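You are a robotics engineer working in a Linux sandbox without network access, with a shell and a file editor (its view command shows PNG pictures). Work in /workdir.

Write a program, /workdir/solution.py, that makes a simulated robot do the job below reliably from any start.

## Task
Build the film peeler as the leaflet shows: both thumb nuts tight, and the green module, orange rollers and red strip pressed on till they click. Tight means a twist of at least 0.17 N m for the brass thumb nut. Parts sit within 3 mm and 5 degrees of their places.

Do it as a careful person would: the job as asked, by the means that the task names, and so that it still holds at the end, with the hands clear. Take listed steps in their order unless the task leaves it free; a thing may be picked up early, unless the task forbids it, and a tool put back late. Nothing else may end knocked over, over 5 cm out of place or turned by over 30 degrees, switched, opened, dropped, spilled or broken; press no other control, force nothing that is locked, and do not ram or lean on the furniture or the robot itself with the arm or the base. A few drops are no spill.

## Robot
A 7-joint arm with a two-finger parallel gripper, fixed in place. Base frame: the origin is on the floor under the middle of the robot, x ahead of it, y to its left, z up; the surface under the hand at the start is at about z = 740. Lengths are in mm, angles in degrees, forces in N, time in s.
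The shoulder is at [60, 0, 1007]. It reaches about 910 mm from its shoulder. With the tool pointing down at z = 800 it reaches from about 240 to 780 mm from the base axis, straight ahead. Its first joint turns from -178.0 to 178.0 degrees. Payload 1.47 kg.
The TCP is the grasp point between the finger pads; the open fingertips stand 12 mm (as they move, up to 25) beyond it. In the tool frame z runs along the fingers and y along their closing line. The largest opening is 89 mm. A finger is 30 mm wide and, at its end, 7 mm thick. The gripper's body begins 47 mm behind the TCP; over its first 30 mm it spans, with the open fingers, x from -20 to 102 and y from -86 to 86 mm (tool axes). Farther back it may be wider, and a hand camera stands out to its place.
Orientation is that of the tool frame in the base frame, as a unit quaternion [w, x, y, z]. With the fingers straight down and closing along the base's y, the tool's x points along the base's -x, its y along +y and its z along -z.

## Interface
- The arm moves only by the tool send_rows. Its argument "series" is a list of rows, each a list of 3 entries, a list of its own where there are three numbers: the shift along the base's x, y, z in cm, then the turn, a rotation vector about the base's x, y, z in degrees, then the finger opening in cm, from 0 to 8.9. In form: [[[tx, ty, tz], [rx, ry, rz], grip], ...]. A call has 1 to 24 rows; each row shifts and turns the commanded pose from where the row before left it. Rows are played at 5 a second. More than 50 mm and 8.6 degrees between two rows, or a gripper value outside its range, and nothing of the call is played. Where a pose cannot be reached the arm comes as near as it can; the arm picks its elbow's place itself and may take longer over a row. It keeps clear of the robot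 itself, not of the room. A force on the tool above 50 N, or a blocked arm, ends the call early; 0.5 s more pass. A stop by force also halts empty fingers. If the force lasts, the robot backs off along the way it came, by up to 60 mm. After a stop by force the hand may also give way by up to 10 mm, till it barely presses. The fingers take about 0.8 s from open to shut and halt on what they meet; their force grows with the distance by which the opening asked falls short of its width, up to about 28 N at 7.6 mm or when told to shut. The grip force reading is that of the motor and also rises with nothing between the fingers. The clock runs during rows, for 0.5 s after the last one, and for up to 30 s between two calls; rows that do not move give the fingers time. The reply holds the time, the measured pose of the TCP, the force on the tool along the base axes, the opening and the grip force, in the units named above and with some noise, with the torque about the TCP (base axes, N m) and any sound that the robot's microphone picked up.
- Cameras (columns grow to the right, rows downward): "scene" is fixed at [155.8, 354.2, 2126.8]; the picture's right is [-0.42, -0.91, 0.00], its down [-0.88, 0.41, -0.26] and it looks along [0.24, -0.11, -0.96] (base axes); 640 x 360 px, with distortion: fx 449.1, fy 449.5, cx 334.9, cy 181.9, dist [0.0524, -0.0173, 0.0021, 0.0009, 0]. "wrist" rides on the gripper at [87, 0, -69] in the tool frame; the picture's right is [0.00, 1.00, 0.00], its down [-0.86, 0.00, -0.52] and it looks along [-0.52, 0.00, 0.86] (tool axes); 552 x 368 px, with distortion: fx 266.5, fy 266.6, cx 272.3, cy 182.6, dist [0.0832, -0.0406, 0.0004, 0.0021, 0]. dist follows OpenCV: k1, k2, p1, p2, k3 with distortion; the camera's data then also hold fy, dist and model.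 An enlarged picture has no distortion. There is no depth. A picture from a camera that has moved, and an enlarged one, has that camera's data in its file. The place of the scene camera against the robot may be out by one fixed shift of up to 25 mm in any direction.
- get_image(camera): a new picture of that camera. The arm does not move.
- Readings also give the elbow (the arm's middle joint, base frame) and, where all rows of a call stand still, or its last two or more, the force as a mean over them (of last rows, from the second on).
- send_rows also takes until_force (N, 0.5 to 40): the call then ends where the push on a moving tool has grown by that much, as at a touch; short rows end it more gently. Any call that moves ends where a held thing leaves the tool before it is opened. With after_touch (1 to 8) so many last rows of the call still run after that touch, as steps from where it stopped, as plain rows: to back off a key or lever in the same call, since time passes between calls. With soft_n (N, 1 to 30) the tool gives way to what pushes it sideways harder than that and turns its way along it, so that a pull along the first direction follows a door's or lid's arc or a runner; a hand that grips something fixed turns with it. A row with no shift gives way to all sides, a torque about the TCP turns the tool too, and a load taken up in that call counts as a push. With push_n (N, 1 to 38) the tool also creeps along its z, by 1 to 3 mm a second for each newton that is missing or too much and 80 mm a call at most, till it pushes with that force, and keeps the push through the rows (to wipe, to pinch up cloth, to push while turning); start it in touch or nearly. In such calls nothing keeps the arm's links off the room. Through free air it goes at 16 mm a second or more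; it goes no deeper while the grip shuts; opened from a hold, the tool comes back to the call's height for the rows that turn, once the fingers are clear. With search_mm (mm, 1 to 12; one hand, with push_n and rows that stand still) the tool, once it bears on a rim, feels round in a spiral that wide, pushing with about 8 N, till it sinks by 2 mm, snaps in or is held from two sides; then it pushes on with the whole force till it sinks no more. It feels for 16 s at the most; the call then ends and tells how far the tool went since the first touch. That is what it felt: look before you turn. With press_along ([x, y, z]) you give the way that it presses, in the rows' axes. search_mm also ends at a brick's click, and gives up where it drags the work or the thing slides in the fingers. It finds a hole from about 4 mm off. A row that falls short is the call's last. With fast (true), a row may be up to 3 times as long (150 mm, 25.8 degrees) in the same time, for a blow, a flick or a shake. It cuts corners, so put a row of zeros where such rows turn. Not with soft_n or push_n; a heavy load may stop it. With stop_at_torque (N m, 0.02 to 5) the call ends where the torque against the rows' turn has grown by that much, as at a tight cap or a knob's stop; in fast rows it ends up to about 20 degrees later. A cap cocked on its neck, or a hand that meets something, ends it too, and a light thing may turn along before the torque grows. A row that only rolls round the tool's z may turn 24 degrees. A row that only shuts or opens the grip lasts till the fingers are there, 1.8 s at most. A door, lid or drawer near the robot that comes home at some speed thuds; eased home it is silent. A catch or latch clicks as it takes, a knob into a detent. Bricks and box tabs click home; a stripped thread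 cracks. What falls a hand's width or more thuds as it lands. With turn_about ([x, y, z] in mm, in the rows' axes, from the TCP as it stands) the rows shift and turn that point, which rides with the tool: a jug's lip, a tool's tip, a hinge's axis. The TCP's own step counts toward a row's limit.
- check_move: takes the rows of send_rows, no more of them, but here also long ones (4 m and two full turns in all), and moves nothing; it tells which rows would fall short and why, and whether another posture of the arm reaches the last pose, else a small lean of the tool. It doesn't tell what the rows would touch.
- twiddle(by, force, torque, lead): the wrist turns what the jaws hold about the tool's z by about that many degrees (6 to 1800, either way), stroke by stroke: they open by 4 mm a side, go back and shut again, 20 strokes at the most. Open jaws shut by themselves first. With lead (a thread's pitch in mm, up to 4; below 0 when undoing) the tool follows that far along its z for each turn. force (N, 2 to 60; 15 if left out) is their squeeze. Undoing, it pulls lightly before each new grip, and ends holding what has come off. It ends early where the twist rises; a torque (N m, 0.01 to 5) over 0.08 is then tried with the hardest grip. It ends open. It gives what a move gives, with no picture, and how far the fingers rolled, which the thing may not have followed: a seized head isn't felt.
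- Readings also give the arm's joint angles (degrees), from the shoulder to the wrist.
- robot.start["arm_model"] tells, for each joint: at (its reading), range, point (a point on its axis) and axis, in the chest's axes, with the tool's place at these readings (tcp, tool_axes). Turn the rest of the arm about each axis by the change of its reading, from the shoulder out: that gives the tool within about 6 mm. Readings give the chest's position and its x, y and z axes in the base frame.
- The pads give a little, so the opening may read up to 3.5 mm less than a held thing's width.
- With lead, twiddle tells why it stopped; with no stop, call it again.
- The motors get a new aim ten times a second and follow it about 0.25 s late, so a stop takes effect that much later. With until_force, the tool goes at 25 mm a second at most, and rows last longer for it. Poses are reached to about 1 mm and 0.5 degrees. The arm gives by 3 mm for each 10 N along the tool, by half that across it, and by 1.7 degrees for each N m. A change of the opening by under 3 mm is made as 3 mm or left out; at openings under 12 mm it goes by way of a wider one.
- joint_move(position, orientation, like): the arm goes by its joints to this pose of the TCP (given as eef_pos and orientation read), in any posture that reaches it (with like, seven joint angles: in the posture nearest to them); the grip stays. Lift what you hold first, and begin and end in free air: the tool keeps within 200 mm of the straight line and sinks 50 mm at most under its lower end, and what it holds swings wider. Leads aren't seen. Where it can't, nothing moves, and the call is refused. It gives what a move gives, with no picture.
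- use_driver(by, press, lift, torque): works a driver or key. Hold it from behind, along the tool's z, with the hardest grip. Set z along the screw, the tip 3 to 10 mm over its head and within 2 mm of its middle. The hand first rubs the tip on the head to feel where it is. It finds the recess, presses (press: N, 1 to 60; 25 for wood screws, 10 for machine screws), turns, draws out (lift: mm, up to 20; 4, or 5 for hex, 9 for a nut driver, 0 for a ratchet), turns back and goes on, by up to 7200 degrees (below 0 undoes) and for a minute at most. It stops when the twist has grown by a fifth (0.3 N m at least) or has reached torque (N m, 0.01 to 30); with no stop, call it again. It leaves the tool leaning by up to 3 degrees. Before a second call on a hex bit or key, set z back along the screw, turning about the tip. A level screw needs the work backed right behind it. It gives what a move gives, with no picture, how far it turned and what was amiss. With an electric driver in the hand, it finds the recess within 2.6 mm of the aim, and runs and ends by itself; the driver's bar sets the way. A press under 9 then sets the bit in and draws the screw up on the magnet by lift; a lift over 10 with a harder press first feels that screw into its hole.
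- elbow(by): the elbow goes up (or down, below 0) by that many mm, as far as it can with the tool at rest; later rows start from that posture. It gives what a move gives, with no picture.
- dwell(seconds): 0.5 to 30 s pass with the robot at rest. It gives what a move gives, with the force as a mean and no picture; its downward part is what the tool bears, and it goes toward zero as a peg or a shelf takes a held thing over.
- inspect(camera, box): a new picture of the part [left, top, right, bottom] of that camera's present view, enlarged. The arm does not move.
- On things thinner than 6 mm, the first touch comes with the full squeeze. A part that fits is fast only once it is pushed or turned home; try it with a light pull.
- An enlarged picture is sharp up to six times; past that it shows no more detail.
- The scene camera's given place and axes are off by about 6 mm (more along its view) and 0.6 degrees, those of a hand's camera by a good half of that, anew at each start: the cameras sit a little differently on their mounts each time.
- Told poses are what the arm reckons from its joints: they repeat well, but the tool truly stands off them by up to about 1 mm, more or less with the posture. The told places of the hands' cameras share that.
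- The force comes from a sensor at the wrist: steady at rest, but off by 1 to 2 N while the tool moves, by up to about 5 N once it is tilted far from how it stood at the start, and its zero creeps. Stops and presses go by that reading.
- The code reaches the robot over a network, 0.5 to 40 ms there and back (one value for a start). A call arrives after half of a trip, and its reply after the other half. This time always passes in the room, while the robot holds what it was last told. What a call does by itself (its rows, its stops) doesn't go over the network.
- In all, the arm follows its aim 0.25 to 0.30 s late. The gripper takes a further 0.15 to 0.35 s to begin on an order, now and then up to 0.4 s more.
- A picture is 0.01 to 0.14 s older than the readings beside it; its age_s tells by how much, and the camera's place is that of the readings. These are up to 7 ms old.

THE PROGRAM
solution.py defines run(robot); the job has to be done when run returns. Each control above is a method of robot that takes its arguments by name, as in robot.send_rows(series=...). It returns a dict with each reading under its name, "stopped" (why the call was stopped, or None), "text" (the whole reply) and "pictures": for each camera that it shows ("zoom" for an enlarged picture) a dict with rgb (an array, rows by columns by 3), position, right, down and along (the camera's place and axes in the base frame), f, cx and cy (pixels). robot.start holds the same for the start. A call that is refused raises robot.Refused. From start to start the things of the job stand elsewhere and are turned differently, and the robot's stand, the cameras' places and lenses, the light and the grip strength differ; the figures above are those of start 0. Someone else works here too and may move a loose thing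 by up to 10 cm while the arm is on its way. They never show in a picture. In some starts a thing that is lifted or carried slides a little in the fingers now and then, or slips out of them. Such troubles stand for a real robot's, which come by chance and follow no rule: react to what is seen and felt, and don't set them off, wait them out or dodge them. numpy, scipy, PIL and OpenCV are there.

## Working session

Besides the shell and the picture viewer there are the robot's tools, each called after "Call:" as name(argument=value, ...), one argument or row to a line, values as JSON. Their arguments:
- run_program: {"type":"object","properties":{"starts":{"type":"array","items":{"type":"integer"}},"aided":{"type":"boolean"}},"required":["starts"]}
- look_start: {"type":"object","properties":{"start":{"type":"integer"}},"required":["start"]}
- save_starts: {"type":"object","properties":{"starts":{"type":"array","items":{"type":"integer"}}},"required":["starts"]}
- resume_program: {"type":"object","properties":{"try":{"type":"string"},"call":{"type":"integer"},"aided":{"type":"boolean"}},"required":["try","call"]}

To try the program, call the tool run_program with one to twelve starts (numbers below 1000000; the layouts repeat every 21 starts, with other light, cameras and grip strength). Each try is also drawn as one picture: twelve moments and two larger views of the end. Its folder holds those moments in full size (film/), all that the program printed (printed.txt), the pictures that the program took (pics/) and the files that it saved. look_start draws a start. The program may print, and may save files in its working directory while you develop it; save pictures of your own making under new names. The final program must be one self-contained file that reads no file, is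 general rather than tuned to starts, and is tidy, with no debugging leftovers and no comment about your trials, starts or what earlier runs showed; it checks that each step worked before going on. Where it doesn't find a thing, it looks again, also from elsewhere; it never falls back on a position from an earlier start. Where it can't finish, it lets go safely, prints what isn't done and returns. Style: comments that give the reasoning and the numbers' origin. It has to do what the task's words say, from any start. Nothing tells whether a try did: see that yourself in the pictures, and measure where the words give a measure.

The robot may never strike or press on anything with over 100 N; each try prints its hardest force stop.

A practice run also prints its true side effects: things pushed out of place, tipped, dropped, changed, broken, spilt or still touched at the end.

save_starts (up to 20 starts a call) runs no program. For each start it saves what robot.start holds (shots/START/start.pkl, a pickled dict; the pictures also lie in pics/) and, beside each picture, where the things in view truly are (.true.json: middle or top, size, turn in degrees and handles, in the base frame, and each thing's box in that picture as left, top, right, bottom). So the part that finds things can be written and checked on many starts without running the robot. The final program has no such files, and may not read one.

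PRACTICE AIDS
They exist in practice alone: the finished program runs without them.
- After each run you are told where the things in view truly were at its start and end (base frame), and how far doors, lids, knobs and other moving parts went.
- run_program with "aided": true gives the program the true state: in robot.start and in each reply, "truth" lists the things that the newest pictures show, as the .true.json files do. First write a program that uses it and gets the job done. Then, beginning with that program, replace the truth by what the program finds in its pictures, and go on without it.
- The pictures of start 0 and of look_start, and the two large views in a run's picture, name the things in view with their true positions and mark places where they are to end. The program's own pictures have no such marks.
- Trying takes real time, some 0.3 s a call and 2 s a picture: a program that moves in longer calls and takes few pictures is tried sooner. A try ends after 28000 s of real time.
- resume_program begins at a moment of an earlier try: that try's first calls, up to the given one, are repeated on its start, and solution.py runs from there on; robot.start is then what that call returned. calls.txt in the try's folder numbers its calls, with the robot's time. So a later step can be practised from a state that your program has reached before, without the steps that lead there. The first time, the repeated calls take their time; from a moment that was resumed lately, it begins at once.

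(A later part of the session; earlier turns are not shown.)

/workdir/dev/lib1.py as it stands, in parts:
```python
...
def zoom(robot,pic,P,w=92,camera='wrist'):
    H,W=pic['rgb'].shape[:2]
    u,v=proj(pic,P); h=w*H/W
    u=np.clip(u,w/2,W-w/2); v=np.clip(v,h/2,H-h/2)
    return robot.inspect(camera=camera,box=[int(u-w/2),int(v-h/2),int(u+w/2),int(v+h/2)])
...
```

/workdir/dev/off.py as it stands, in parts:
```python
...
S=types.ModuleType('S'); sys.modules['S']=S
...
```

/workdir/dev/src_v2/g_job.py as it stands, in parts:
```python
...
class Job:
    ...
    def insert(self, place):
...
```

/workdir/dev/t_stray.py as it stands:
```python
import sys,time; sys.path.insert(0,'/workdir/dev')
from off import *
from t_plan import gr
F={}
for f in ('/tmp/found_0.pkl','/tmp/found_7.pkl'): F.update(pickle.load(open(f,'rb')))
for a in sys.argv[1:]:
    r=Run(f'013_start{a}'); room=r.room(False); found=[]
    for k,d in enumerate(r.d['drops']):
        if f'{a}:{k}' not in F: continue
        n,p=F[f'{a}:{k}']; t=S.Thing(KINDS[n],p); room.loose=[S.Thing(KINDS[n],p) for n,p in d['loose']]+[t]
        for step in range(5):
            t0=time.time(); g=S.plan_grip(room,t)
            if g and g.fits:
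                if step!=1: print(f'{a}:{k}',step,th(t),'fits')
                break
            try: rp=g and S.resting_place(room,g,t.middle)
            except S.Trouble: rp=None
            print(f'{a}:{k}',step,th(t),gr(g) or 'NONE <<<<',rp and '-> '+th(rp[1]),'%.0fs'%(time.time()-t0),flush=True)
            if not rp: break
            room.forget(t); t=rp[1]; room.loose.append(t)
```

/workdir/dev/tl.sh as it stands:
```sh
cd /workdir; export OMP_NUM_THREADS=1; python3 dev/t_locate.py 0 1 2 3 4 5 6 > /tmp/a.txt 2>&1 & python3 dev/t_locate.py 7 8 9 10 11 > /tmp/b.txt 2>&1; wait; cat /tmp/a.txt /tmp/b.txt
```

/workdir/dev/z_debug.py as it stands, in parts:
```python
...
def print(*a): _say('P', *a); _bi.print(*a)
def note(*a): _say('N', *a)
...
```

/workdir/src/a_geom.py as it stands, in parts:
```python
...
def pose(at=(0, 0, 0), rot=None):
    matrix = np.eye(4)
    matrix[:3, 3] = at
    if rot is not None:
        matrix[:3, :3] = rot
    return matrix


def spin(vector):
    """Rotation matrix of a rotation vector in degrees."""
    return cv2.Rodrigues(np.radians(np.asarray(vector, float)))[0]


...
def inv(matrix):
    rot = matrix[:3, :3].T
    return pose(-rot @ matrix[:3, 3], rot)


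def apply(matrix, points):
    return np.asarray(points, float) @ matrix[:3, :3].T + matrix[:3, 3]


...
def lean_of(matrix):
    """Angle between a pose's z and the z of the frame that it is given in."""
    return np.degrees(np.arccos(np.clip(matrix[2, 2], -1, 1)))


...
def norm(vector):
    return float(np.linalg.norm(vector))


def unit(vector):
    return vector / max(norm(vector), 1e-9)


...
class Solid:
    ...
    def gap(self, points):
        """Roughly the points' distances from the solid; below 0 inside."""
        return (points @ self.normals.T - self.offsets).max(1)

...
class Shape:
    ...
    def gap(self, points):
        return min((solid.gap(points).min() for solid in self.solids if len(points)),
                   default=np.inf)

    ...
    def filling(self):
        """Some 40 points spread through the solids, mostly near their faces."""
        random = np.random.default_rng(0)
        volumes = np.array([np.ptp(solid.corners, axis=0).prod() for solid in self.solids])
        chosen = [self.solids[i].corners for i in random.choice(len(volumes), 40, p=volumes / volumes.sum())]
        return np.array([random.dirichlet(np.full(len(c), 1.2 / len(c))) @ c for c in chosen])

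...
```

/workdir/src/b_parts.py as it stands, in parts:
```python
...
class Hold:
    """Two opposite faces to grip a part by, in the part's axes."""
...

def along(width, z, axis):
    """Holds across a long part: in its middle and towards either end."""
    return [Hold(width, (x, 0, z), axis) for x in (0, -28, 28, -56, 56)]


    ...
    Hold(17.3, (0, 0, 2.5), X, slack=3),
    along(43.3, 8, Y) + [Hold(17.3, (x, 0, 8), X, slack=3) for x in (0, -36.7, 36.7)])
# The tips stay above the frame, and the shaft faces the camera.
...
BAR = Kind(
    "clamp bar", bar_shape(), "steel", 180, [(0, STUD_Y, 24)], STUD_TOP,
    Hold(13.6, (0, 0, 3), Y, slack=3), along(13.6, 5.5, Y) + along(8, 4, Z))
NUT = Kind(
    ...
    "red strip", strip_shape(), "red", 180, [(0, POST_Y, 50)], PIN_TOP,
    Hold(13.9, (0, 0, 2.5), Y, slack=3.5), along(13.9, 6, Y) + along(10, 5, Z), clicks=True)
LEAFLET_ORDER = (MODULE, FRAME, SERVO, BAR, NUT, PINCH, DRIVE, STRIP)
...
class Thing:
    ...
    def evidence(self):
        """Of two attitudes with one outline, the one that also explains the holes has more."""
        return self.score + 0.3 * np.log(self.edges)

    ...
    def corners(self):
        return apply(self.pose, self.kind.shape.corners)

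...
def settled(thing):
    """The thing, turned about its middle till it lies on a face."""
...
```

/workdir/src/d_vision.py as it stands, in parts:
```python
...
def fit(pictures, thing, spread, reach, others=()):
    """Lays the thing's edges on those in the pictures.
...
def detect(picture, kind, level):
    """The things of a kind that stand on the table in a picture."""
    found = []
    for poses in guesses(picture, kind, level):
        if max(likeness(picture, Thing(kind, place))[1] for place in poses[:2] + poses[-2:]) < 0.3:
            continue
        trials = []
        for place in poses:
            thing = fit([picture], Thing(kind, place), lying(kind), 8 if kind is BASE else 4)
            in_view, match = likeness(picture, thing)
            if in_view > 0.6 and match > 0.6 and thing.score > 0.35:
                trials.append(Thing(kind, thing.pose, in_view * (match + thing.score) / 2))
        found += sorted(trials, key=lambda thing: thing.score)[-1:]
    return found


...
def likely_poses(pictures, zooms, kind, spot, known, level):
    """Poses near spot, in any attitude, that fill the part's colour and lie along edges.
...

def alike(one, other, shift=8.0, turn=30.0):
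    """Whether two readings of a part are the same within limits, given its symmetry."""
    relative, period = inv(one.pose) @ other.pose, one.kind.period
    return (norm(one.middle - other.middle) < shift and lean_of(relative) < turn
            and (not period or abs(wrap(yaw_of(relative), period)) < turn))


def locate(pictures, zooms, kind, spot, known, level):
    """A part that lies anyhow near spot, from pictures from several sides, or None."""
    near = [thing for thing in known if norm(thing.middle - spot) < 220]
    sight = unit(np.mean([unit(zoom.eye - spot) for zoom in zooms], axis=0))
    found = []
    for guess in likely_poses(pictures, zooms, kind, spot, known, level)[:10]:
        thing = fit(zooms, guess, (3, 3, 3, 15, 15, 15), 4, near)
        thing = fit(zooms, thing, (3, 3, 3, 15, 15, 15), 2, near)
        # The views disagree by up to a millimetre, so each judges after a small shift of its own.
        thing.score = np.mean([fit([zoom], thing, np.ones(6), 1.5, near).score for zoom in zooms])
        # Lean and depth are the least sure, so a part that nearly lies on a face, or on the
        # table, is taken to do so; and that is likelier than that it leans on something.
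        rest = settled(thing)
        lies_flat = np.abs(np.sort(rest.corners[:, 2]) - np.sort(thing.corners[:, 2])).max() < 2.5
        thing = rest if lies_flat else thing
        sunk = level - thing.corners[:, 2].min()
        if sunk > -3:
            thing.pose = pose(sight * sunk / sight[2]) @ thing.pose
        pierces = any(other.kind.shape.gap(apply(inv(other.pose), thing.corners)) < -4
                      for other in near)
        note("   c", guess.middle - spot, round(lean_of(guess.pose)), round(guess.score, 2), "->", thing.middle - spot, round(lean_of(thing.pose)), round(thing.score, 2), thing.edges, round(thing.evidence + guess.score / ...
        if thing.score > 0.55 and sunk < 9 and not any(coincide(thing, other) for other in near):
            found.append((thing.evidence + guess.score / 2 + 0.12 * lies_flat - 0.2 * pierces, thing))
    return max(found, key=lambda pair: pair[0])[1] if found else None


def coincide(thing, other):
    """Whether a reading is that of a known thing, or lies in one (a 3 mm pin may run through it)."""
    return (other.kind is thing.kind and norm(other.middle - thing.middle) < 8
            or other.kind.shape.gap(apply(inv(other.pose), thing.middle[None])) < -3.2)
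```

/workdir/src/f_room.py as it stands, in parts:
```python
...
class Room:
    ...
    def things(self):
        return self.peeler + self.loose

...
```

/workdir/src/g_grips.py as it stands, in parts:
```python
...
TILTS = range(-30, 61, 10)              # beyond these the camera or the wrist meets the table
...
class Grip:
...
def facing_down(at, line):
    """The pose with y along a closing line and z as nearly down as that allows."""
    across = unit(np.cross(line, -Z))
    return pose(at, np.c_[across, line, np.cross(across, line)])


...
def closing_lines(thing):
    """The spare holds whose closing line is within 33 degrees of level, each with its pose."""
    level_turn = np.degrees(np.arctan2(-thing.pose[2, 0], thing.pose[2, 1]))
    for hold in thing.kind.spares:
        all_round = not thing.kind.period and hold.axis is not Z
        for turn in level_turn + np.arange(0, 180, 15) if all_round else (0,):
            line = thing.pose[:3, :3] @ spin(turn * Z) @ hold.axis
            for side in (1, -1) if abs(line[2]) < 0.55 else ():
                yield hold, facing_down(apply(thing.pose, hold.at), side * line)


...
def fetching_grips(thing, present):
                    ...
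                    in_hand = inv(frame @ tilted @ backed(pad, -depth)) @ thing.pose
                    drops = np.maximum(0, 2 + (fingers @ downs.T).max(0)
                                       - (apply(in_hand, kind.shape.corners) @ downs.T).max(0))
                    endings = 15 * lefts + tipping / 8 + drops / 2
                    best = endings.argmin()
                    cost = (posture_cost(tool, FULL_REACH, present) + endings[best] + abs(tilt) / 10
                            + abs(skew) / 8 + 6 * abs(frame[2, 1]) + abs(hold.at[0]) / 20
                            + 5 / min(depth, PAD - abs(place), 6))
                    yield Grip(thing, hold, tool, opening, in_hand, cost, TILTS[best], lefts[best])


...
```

View /workdir/pics/s.png

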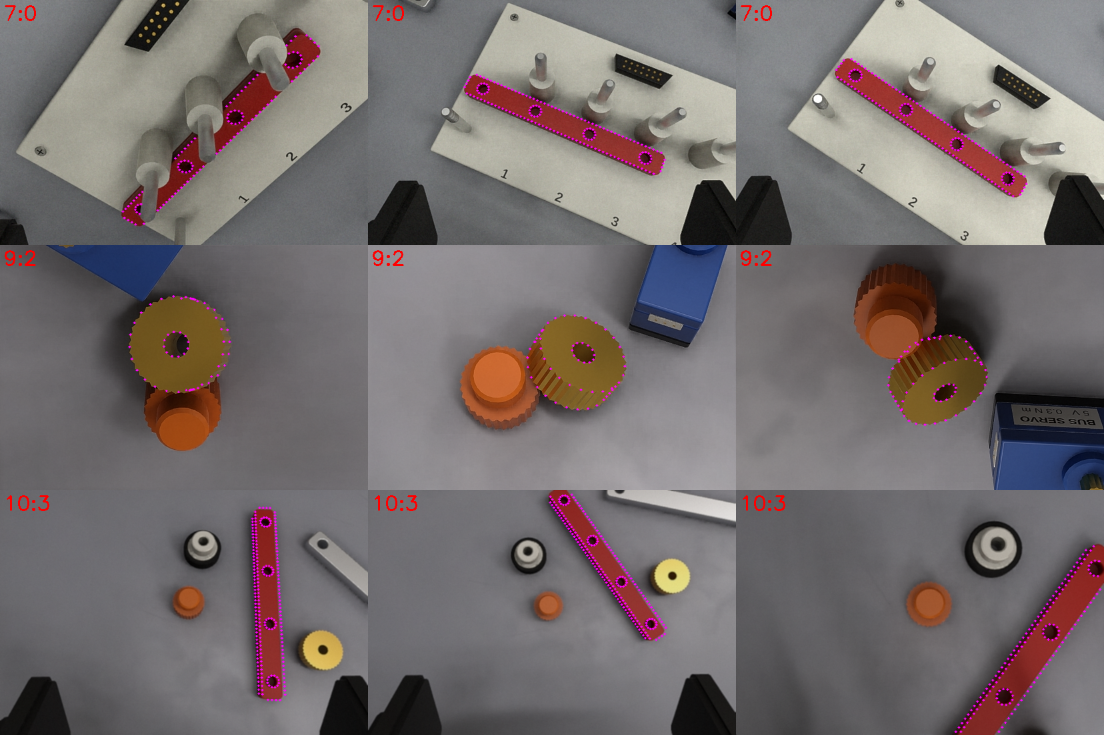

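```bash
cd /workdir; python3 - <<'E'
s=open('src/b_parts.py').read()
s=s.replace('''def along(width, z, axis):
    """Holds across a long part: in its middle and towards either end."""
    return [Hold(width, (x, 0, z), axis) for x in (0, -28, 28, -56, 56)]
''','''def along(width, z, axis, end):
    """Holds across a long part, from its middle to either end."""
    return [Hold(width, (x, 0, z), axis) for x in np.linspace(-end, end, 7)]
''')
s=s.replace("along(43.3, 8, Y)","along(43.3, 6, Y, 84)").replace("along(13.6, 5.5, Y) + along(8, 4, Z)","along(13.6, 4, Y, 84) + along(8, 4, Z, 84)").replace("along(13.9, 6, Y) + along(10, 5, Z)","along(13.9, 5, Y, 60) + along(10, 5, Z, 60)")
open('src/b_parts.py','w').write(s)
s=open('src/g_grips.py').read()
s=s.replace('''    for hold in thing.kind.spares:
        all_round''','''    floor, top = np.sort(thing.corners[:, 2])[[0, -1]]
    for hold in thing.kind.spares:
        at = apply(thing.pose, hold.at)
        at[2] = max(at[2], min(floor + 7, top - 2.5))       # on flat parts the pads need height
        all_round''').replace("yield hold, facing_down(apply(thing.pose, hold.at), side * line)","yield hold, facing_down(at, side * line)")
s=s.replace('''                    yield Grip(thing, hold, tool, opening, in_hand, cost, TILTS[best], lefts[best])
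''','''                    for less in (0, round(2 * hold.slack) - 5):     # or with only 2.5 mm a side
                        yield Grip(thing, hold, tool, opening - less, in_hand, cost + less,
                                   TILTS[best], lefts[best])
''')
open('src/g_grips.py','w').write(s)
E
sh dev/tl.sh | awk '/<<<</ || /None/ || /clamp/'
export OMP_NUM_THREADS=1; python3 dev/t_stray.py 7 10 > /tmp/a.txt 2>&1 & python3 dev/t_stray.py 0 4 9 11 > /tmp/b.txt 2>&1; wait; cat /tmp/a.txt /tmp/b.txt | grep -v fits
```

```text
3:1 green  3 B [577.  146.3 768.8] 0 None 0.82 5s 
5:2 clamp  3 T [-1.4 -1.7  0.8] 0 0 0.91 5s 
7:0 red st 3 B [535.4 204.3 758.6] 180 None 0.91 5s 
7:2 clamp  3 T [-1.2 -1.7 -0.8] 0 0 0.87 6s 
10:3 red st 3 T [531.7 207.  744.3] 0 None 0.98 5s 
10:4 clamp  3 T [-0.2 -1.5 -2.8] 173 8 0.9 5s <<<<
11:4 clamp  3 B [-0.4  0.7 -0.8] 0 180 0.89 6s <<<<
7:0 0 red st(535,204,764 y89 l180 s1.00) NONE <<<< None 4s
7:1 0 orange(425,139,749 y168 l90 s1.00) w21 at0 op31 tilt0 roll-33 bend26 str329 end0 left1 cost16.6 -> orange(440,234,749 y-68 l90 s1.00) 1s
7:1 1 orange(440,234,749 y-68 l90 s1.00) w20.8 at0 op31 tilt20 roll-10 bend-4 str279 end-30 left0 cost9.0 -> orange(430,260,739 y-90 l0 s1.00) 0s
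10:4 0 clamp (542,293,759 y-128 l173 s1.00) w13.6 at0.0 op24 tilt3 roll20 bend40 str489 end0 left0 cost2.3 -> clamp (550,260,739 y138 l0 s1.00) 0s
10:5 0 servo(622,-5,755 y4 l90 s1.00) w17.9 at0 op28 tilt30 roll-85 bend51 str513 end30 left0 cost10.7 -> servo(610,20,739 y22 l0 s1.00) 1s
0:1 0 servo(519,159,755 y-90 l0 s1.00) w17.9 at0 op28 tilt0 roll-19 bend36 str417 end0 left0 cost2.0 -> servo(460,101,739 y-176 l0 s1.00) 1s
0:2 0 pinch (573,220,758 y-154 l17 s1.00) w15 at0 op25 tilt0 roll-24 bend44 str491 end-20 left0 cost3.3 -> pinch (460,221,739 y-24 l0 s1.00) 2s
0:3 0 orange(439,278,753 y125 l111 s1.00) w13.9 at0 op24 tilt0 roll-4 bend34 str423 end20 left1 cost17.7 -> orange(392,258,750 y46 l90 s1.00) 1s
0:3 1 orange(392,258,750 y46 l90 s1.00) w13.9 at0 op24 tilt0 roll-78 bend28 str350 end60 left0 cost6.0 -> orange(400,221,739 y-175 l0 s1.00) 0s
4:0 0 servo(618,210,771 y-94 l90 s1.00) w17.9 at0 op28 tilt0 roll-24 bend50 str543 end60 left0 cost5.8 -> servo(700,200,740 y-3 l0 s1.00) 0s
4:1 0 orange(633,150,759 y119 l26 s1.00) w13.9 at0 op24 tilt18 roll-0 bend49 str526 end-20 left0 cost3.6 -> orange(700,200,740 y-166 l0 s1.00) 1s
4:3 0 pinch (529,-15,758 y-20 l125 s1.00) w25.8 at0 op36 tilt20 roll24 bend61 str492 end60 left0 cost9.0 -> pinch (550,-40,740 y-87 l0 s1.00) 0s
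9:2 0 thumb (489,458,742 y-126 l31 s1.00) w24.4 at0 op34 tilt0 roll-48 bend51 str561 end30 left0 cost2.6 -> thumb (490,460,739 y-11 l0 s1.00) 0s
9:3 0 pinch (497,458,753 y26 l26 s1.00) w15 at0 op25 tilt0 roll-80 bend53 str560 end30 left0 cost3.5 -> pinch (490,430,739 y174 l0 s1.00) 1s
9:5 0 servo(578,185,756 y-87 l0 s1.00) w17.9 at0 op28 tilt0 roll-17 bend41 str466 end0 left0 cost1.9 -> servo(490,160,739 y-70 l0 s1.00) 1s
11:0 0 servo(571,69,763 y57 l90 s1.00) w31.1 at0 op41 tilt10 roll-21 bend54 str497 end60 left0 cost6.1 -> servo(580,120,740 y-57 l0 s1.00) 0s
11:4 0 clamp (529,-24,755 y-89 l0 s1.00) NONE <<<< None 14s
11:5 0 servo(558,-102,771 y-160 l90 s1.00) w17.9 at0 op28 tilt10 roll-56 bend49 str474 end60 left0 cost6.1 -> servo(640,-120,740 y-32 l0 s1.00) 0s
```

```bash
cd /workdir; python3 - <<'E'
s=open('src/d_vision.py').read()
a=s.index("def locate(");b=s.index("def coincide(")
s=s[:a]+'''def half_turns(thing):
    """The other ways round in which a part has much the same outline."""
    kind, middle = thing.kind, thing.kind.shape.filling.mean(0).round()
    axes = {360: (Z, X, Y), 180: (X,), 0: (X,)}[kind.period] if kind is not BAR else ()
    return [replace(thing, pose=thing.pose @ pose(middle, spin(180 * axis)) @ pose(-middle))
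            for axis in axes]


def locate(pictures, zooms, kind, spot, known, level):
    """A part that lies anyhow near spot, from pictures from several sides, or None."""
    near = [thing for thing in known if norm(thing.middle - spot) < 220]
    sight = unit(np.mean([unit(zoom.eye - spot) for zoom in zooms], axis=0))

    def judged(guess):
        thing = fit(zooms, guess, (3, 3, 3, 15, 15, 15), 4, near)
        thing = fit(zooms, thing, (3, 3, 3, 15, 15, 15), 2, near)
        # The views disagree by up to a millimetre, so each judges after a small shift of its own.
        thing.score = np.mean([fit([zoom], thing, np.ones(6), 1.5, near).score for zoom in zooms])
        # Lean and depth are the least sure, so a part that nearly lies on a face, or on the
        # table, is taken to do so; and that is likelier than that it leans on something.
        rest = settled(thing)
        lies_flat = np.abs(np.sort(rest.corners[:, 2]) - np.sort(thing.corners[:, 2])).max() < 2.5
        thing = rest if lies_flat else thing
        sunk = level - thing.corners[:, 2].min()
        if sunk > -3:
            thing.pose = pose(sight * sunk / sight[2]) @ thing.pose
        pierces = any(other.kind.shape.gap(apply(inv(other.pose), thing.corners)) < -4
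                      for other in near)
        merit = thing.evidence + guess.score / 2 + 0.12 * lies_flat - 0.2 * pierces
        note("   c", guess.middle - spot, round(lean_of(guess.pose)), round(guess.score, 2), "->", thing.middle - spot, round(lean_of(thing.pose)), round(thing.score, 2), thing.edges, round(merit, 2), lies_flat, pierces)
        if thing.score > 0.55 and sunk < 9 and not any(coincide(thing, other) for other in near):
            yield merit, guess.score, thing

    found = [result for guess in likely_poses(pictures, zooms, kind, spot, known, level)[:10]
             for result in judged(guess)]
    if not found:
        return None
    _, score, best = max(found, key=lambda result: result[0])
    found += [result for guess in half_turns(replace(best, score=score)) for result in judged(guess)]
    return max(found, key=lambda result: result[0])[2]


'''+s[b:]
open('src/d_vision.py','w').write(s)
E
python3 -c "
import sys; sys.path.insert(0,'dev')
from off import *
for k in S.LEAFLET_ORDER: print(k.name,k.shape.filling.mean(0))"
sh dev/tl.sh | awk '/<<<</ || /None/ || /clamp/'
```

```text
green module [ 3.7 -0.2  8.3]
frame [14.   0.7  7.9]
servo [ 0.6 -0.5 12.8]
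clamp bar [ 9.6 -0.8  4.5]
thumb nut [ 0.1 -1.1  8.5]
pinch roller [ 0.3 -1.   8.7]
orange roller [ 0.3 -0.7  9. ]
red strip [ 6.5 -0.8  5.6]
3:1 green  3 B [577.  146.3 768.8] 0 None 0.82 5s 
5:2 clamp  3 T [-1.4 -1.7  0.8] 0 0 0.91 5s 
7:0 red st 3 B [535.4 204.3 758.6] 180 None 0.91 5s 
7:2 clamp  3 T [-1.2 -1.7 -0.8] 0 0 0.87 5s 
10:3 red st 3 T [531.7 207.  744.3] 0 None 0.98 5s 
10:4 clamp  3 T [-0.2 -1.5 -2.8] 173 8 0.9 5s <<<<
11:4 clamp  3 B [-0.4  0.7 -0.8] 0 180 0.89 6s <<<<
```

```bash
cd /workdir; sed -i 's/    kind, middle = thing.kind, thing.kind.shape.filling.mean(0).round()/    kind, middle = thing.kind, Z * thing.kind.shape.filling[:, 2].mean()/' src/d_vision.py; python3 dev/t_locate.py 10:0 10:1 10:2 10:3 -v | tail -13
```

```text
10:2 pinch  3 T [ 0.1 -0.3 -0.2] 0 0 0.9 4s 
   c [ 25.9 -41.4  -1.9] 0 1.56 -> [ 33.1 -43.4 -13. ] 0 0.98 446 3.72 True False
   c [ 28.8 -40.7  -3.1] 180 1.48 -> [ 33.6 -41.9 -13. ] 180 0.92 566 3.69 True False
   c [ 12.8 -36.8  39.3] 80 1.46 -> [ 16.2 -36.   41.5] 76 0.44 466 3.01 False False
   c [ 15.9 -36.8  33.2] 101 1.43 -> [ 19.5 -39.3  18.9] 90 0.58 446 3.25 True False
   c [ 34.1 -30.3  23.9] 87 1.43 -> [ 35.4 -29.8  22.4] 89 0.44 459 3.0 False False
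   c [ 35.8 -35.1   1.4] 165 1.43 -> [ 40.5 -39.5 -13. ] 180 0.77 566 3.5 True False
   c [ 25.4 -35.   18.8] 90 1.43 -> [ 25.3 -36.2  18.7] 90 0.6 432 3.25 True False
   c [ 26.4 -38.6   5.7] 90 1.42 -> [ 19.8 -41.8   7.5] 90 0.62 431 3.27 True False
   c [ 35.4 -34.8   2.2] 90 1.41 -> [ 35.1 -35.5   4.7] 90 0.63 415 3.26 True False
   c [ 25.8 -38.2   9.4] 0 1.4 -> [ 33.1 -43.3 -13. ] 0 0.98 446 3.63 True False
   c [ 33.1 -43.4 -11.8] 180 1.56 -> [ 33.9 -43.  -10. ] 166 0.71 554 3.39 False False
10:3 red st 3 T [531.7 207.  744.3] 0 None 0.98 6s 
```

```bash
cd /workdir; python3 - <<'E'
s=open('src/d_vision.py').read()
a=s.index("def half_turns(");b=s.index("def locate(")
s=s[:a]+'''def half_turns(thing):
    """The other ways round in which the widest section of a part fills the same space."""
    kind, corners = thing.kind, thing.kind.shape.corners
    middle = Z * corners[corners[:, 0] > corners[:, 0].max() - 1, 2].mean()
    axes = (Z, X, Y) if kind.period == 360 else () if kind is BAR else (X,)
    return [replace(thing, pose=thing.pose @ pose(middle, spin(180 * axis)) @ pose(-middle))
            for axis in axes]


'''+s[b:]
open('src/d_vision.py','w').write(s)
E
sed -i 's/return self.score + 0.3 \* np.log(self.edges)/return self.score + 0.45 * np.log(self.edges)/' src/b_parts.py
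sh dev/tl.sh | awk '/<<<</ || /None/ || /clamp/'
```

```text
3:1 green  3 B [577.  146.3 768.8] 0 None 0.82 6s 
4:3 pinch  3 T [-5.7 -3.   3.4] 57 122 0.58 7s <<<<
5:2 clamp  3 T [-1.4 -1.7  0.8] 0 0 0.91 7s 
7:0 red st 3 B [535.4 204.3 758.6] 180 None 0.91 6s 
7:2 clamp  3 T [-1.2 -1.7 -0.8] 0 0 0.87 5s 
10:3 red st 3 T [532.3 208.5 744.3] 180 None 0.92 7s 
10:4 clamp  3 T [-0.2 -1.5 -2.8] 173 8 0.9 6s <<<<
11:4 clamp  3 B [-0.4  0.7 -0.8] 0 180 0.89 7s <<<<
```

```bash
cd /workdir; python3 dev/t_locate.py 4:0 4:1 4:2 4:3 -v -p | tail -12; python3 - <<'E'
import cv2
im=cv2.imread('/workdir/pics/s.png'); cv2.imwrite('/workdir/pics/s.png',im[-245:])
E
```

```text
   c [ -0.   -3.8 -17.3] 180 1.66 -> [ 0.3 -3.5  0.2] 180 0.64 427 4.31 True False
4:2 servo 3 T [-0.1 -0.4  0.3] 0 0 0.74 6s 
   c [2.9 4.4 0.7] 124 1.66 -> [2.5 4.5 1.9] 125 0.62 287 4.0 False False
   c [-4.2  1.5  5.3] 55 1.49 -> [-3.7  1.7  5.2] 57 0.59 325 3.93 False False
   c [-0.6  2.   2. ] 156 1.41 -> [0.5 2.7 2.6] 151 0.33 248 3.52 False False
   c [-1.6  3.4  0.5] 168 1.4 -> [-0.5  4.   1.7] 168 0.31 249 3.49 False False
   c [-0.8  2.4  2.1] 23 1.39 -> [0.  2.3 4.1] 33 0.36 314 3.64 False False
   c [-0.5  1.9  3.8] 90 1.39 -> [-0.3  2.2  2.4] 90 0.41 299 3.79 True False
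   c [-0.4  2.4  0.6] 85 1.38 -> [-0.7  3.4  2.7] 90 0.4 307 3.79 True False
   c [-2.   2.   3.3] 146 1.38 -> [-2.3  1.6  2.7] 143 0.31 270 3.52 False False
   c [-3.4  1.9  6.3] 55 1.66 -> [-3.7  1.7  5.1] 57 0.58 321 4.01 False False
4:3 pinch  3 T [-5.7 -3.   3.4] 57 122 0.58 6s <<<<
```

View /workdir/pics/s.png

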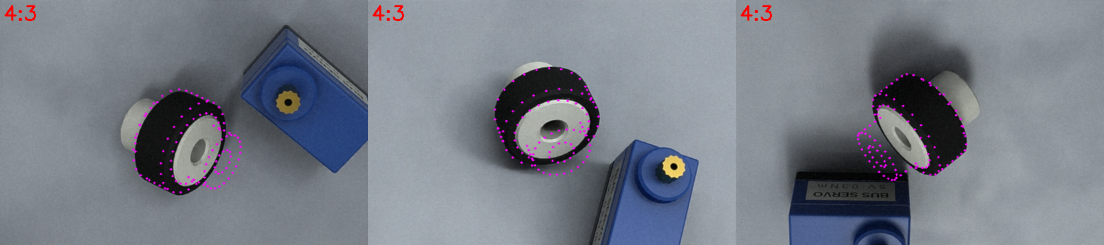

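```bash
cd /workdir; python3 - <<'E'
s=open('src/d_vision.py').read()
a=s.index("    found = []\n    for index in np.argsort(-merits)");b=s.index("def alike(")
s=s[:a]+'''    things = [Thing(kind, pose(places[i], turns[i].as_matrix()) @ pose(-middle), merits[i])
              for i in np.argsort(-merits)[:count // 3]]
    for thing in half_turns(things[0]):
        score = merit(Rotation.from_matrix([thing.pose[:3, :3]]), thing.middle[None])[0]
        things.append(replace(thing, score=score))
    found = []
    for thing in sorted(things, key=lambda thing: -thing.score):
        if not any(alike(thing, other) for other in found):
            found.append(thing)
    return found


'''+s[b:]
a=s.index("    def judged(guess):");b=s.index("def coincide(")
body=s[a:b]
body=body.replace("    def judged(guess):\n","    found = []\n    for guess in likely_poses(pictures, zooms, kind, spot, known, level)[:10]:\n")
body=body[:body.index("            yield merit")]+"            found.append((merit, thing))\n    return max(found, key=lambda pair: pair[0])[1] if found else None\n\n\n"
s=s[:a].rstrip('\n')+"\n"+body+s[b:]
open('src/d_vision.py','w').write(s)
E
sh dev/tl.sh | awk '/<<<</ || /None/ || /clamp/'; export OMP_NUM_THREADS=1; python3 dev/t_stray.py 10 | grep -v fits
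```

```text
3:1 green  3 B [577.  146.3 768.8] 0 None 0.82 4s 
5:2 clamp  3 T [-1.4 -1.7  0.8] 0 0 0.91 6s 
7:0 red st 3 B [535.4 204.3 758.6] 180 None 0.91 6s 
7:2 clamp  3 T [-1.2 -1.7 -0.8] 0 0 0.87 7s 
10:3 red st 3 T [532.3 208.5 744.3] 180 None 0.92 6s 
10:4 clamp  3 T [-0.2 -1.5 -2.8] 173 8 0.9 6s <<<<
11:4 clamp  3 B [-0.4  0.7 -0.8] 0 180 0.89 6s <<<<
10:3 0 red st(532,209,749 y-151 l180 s1.00) w13.9 at0.0 op24 tilt30 roll5 bend83 str576 end60 left1 cost19.8 -> red st(521,195,806 y-77 l90 s1.00) 1s
10:3 1 red st(521,195,806 y-77 l90 s1.00) w13.9 at0.0 op24 tilt20 roll78 bend50 str457 end60 left0 cost6.2 -> red st(460,170,739 y-77 l0 s1.00) 1s
10:4 0 clamp (542,293,759 y-128 l173 s1.00) w13.6 at0.0 op24 tilt3 roll20 bend40 str489 end0 left0 cost2.3 -> clamp (550,260,739 y138 l0 s1.00) 0s
10:5 0 servo(622,-5,755 y4 l90 s1.00) w17.9 at0 op28 tilt30 roll-85 bend51 str513 end30 left0 cost10.7 -> servo(610,20,739 y22 l0 s1.00) 1s
```

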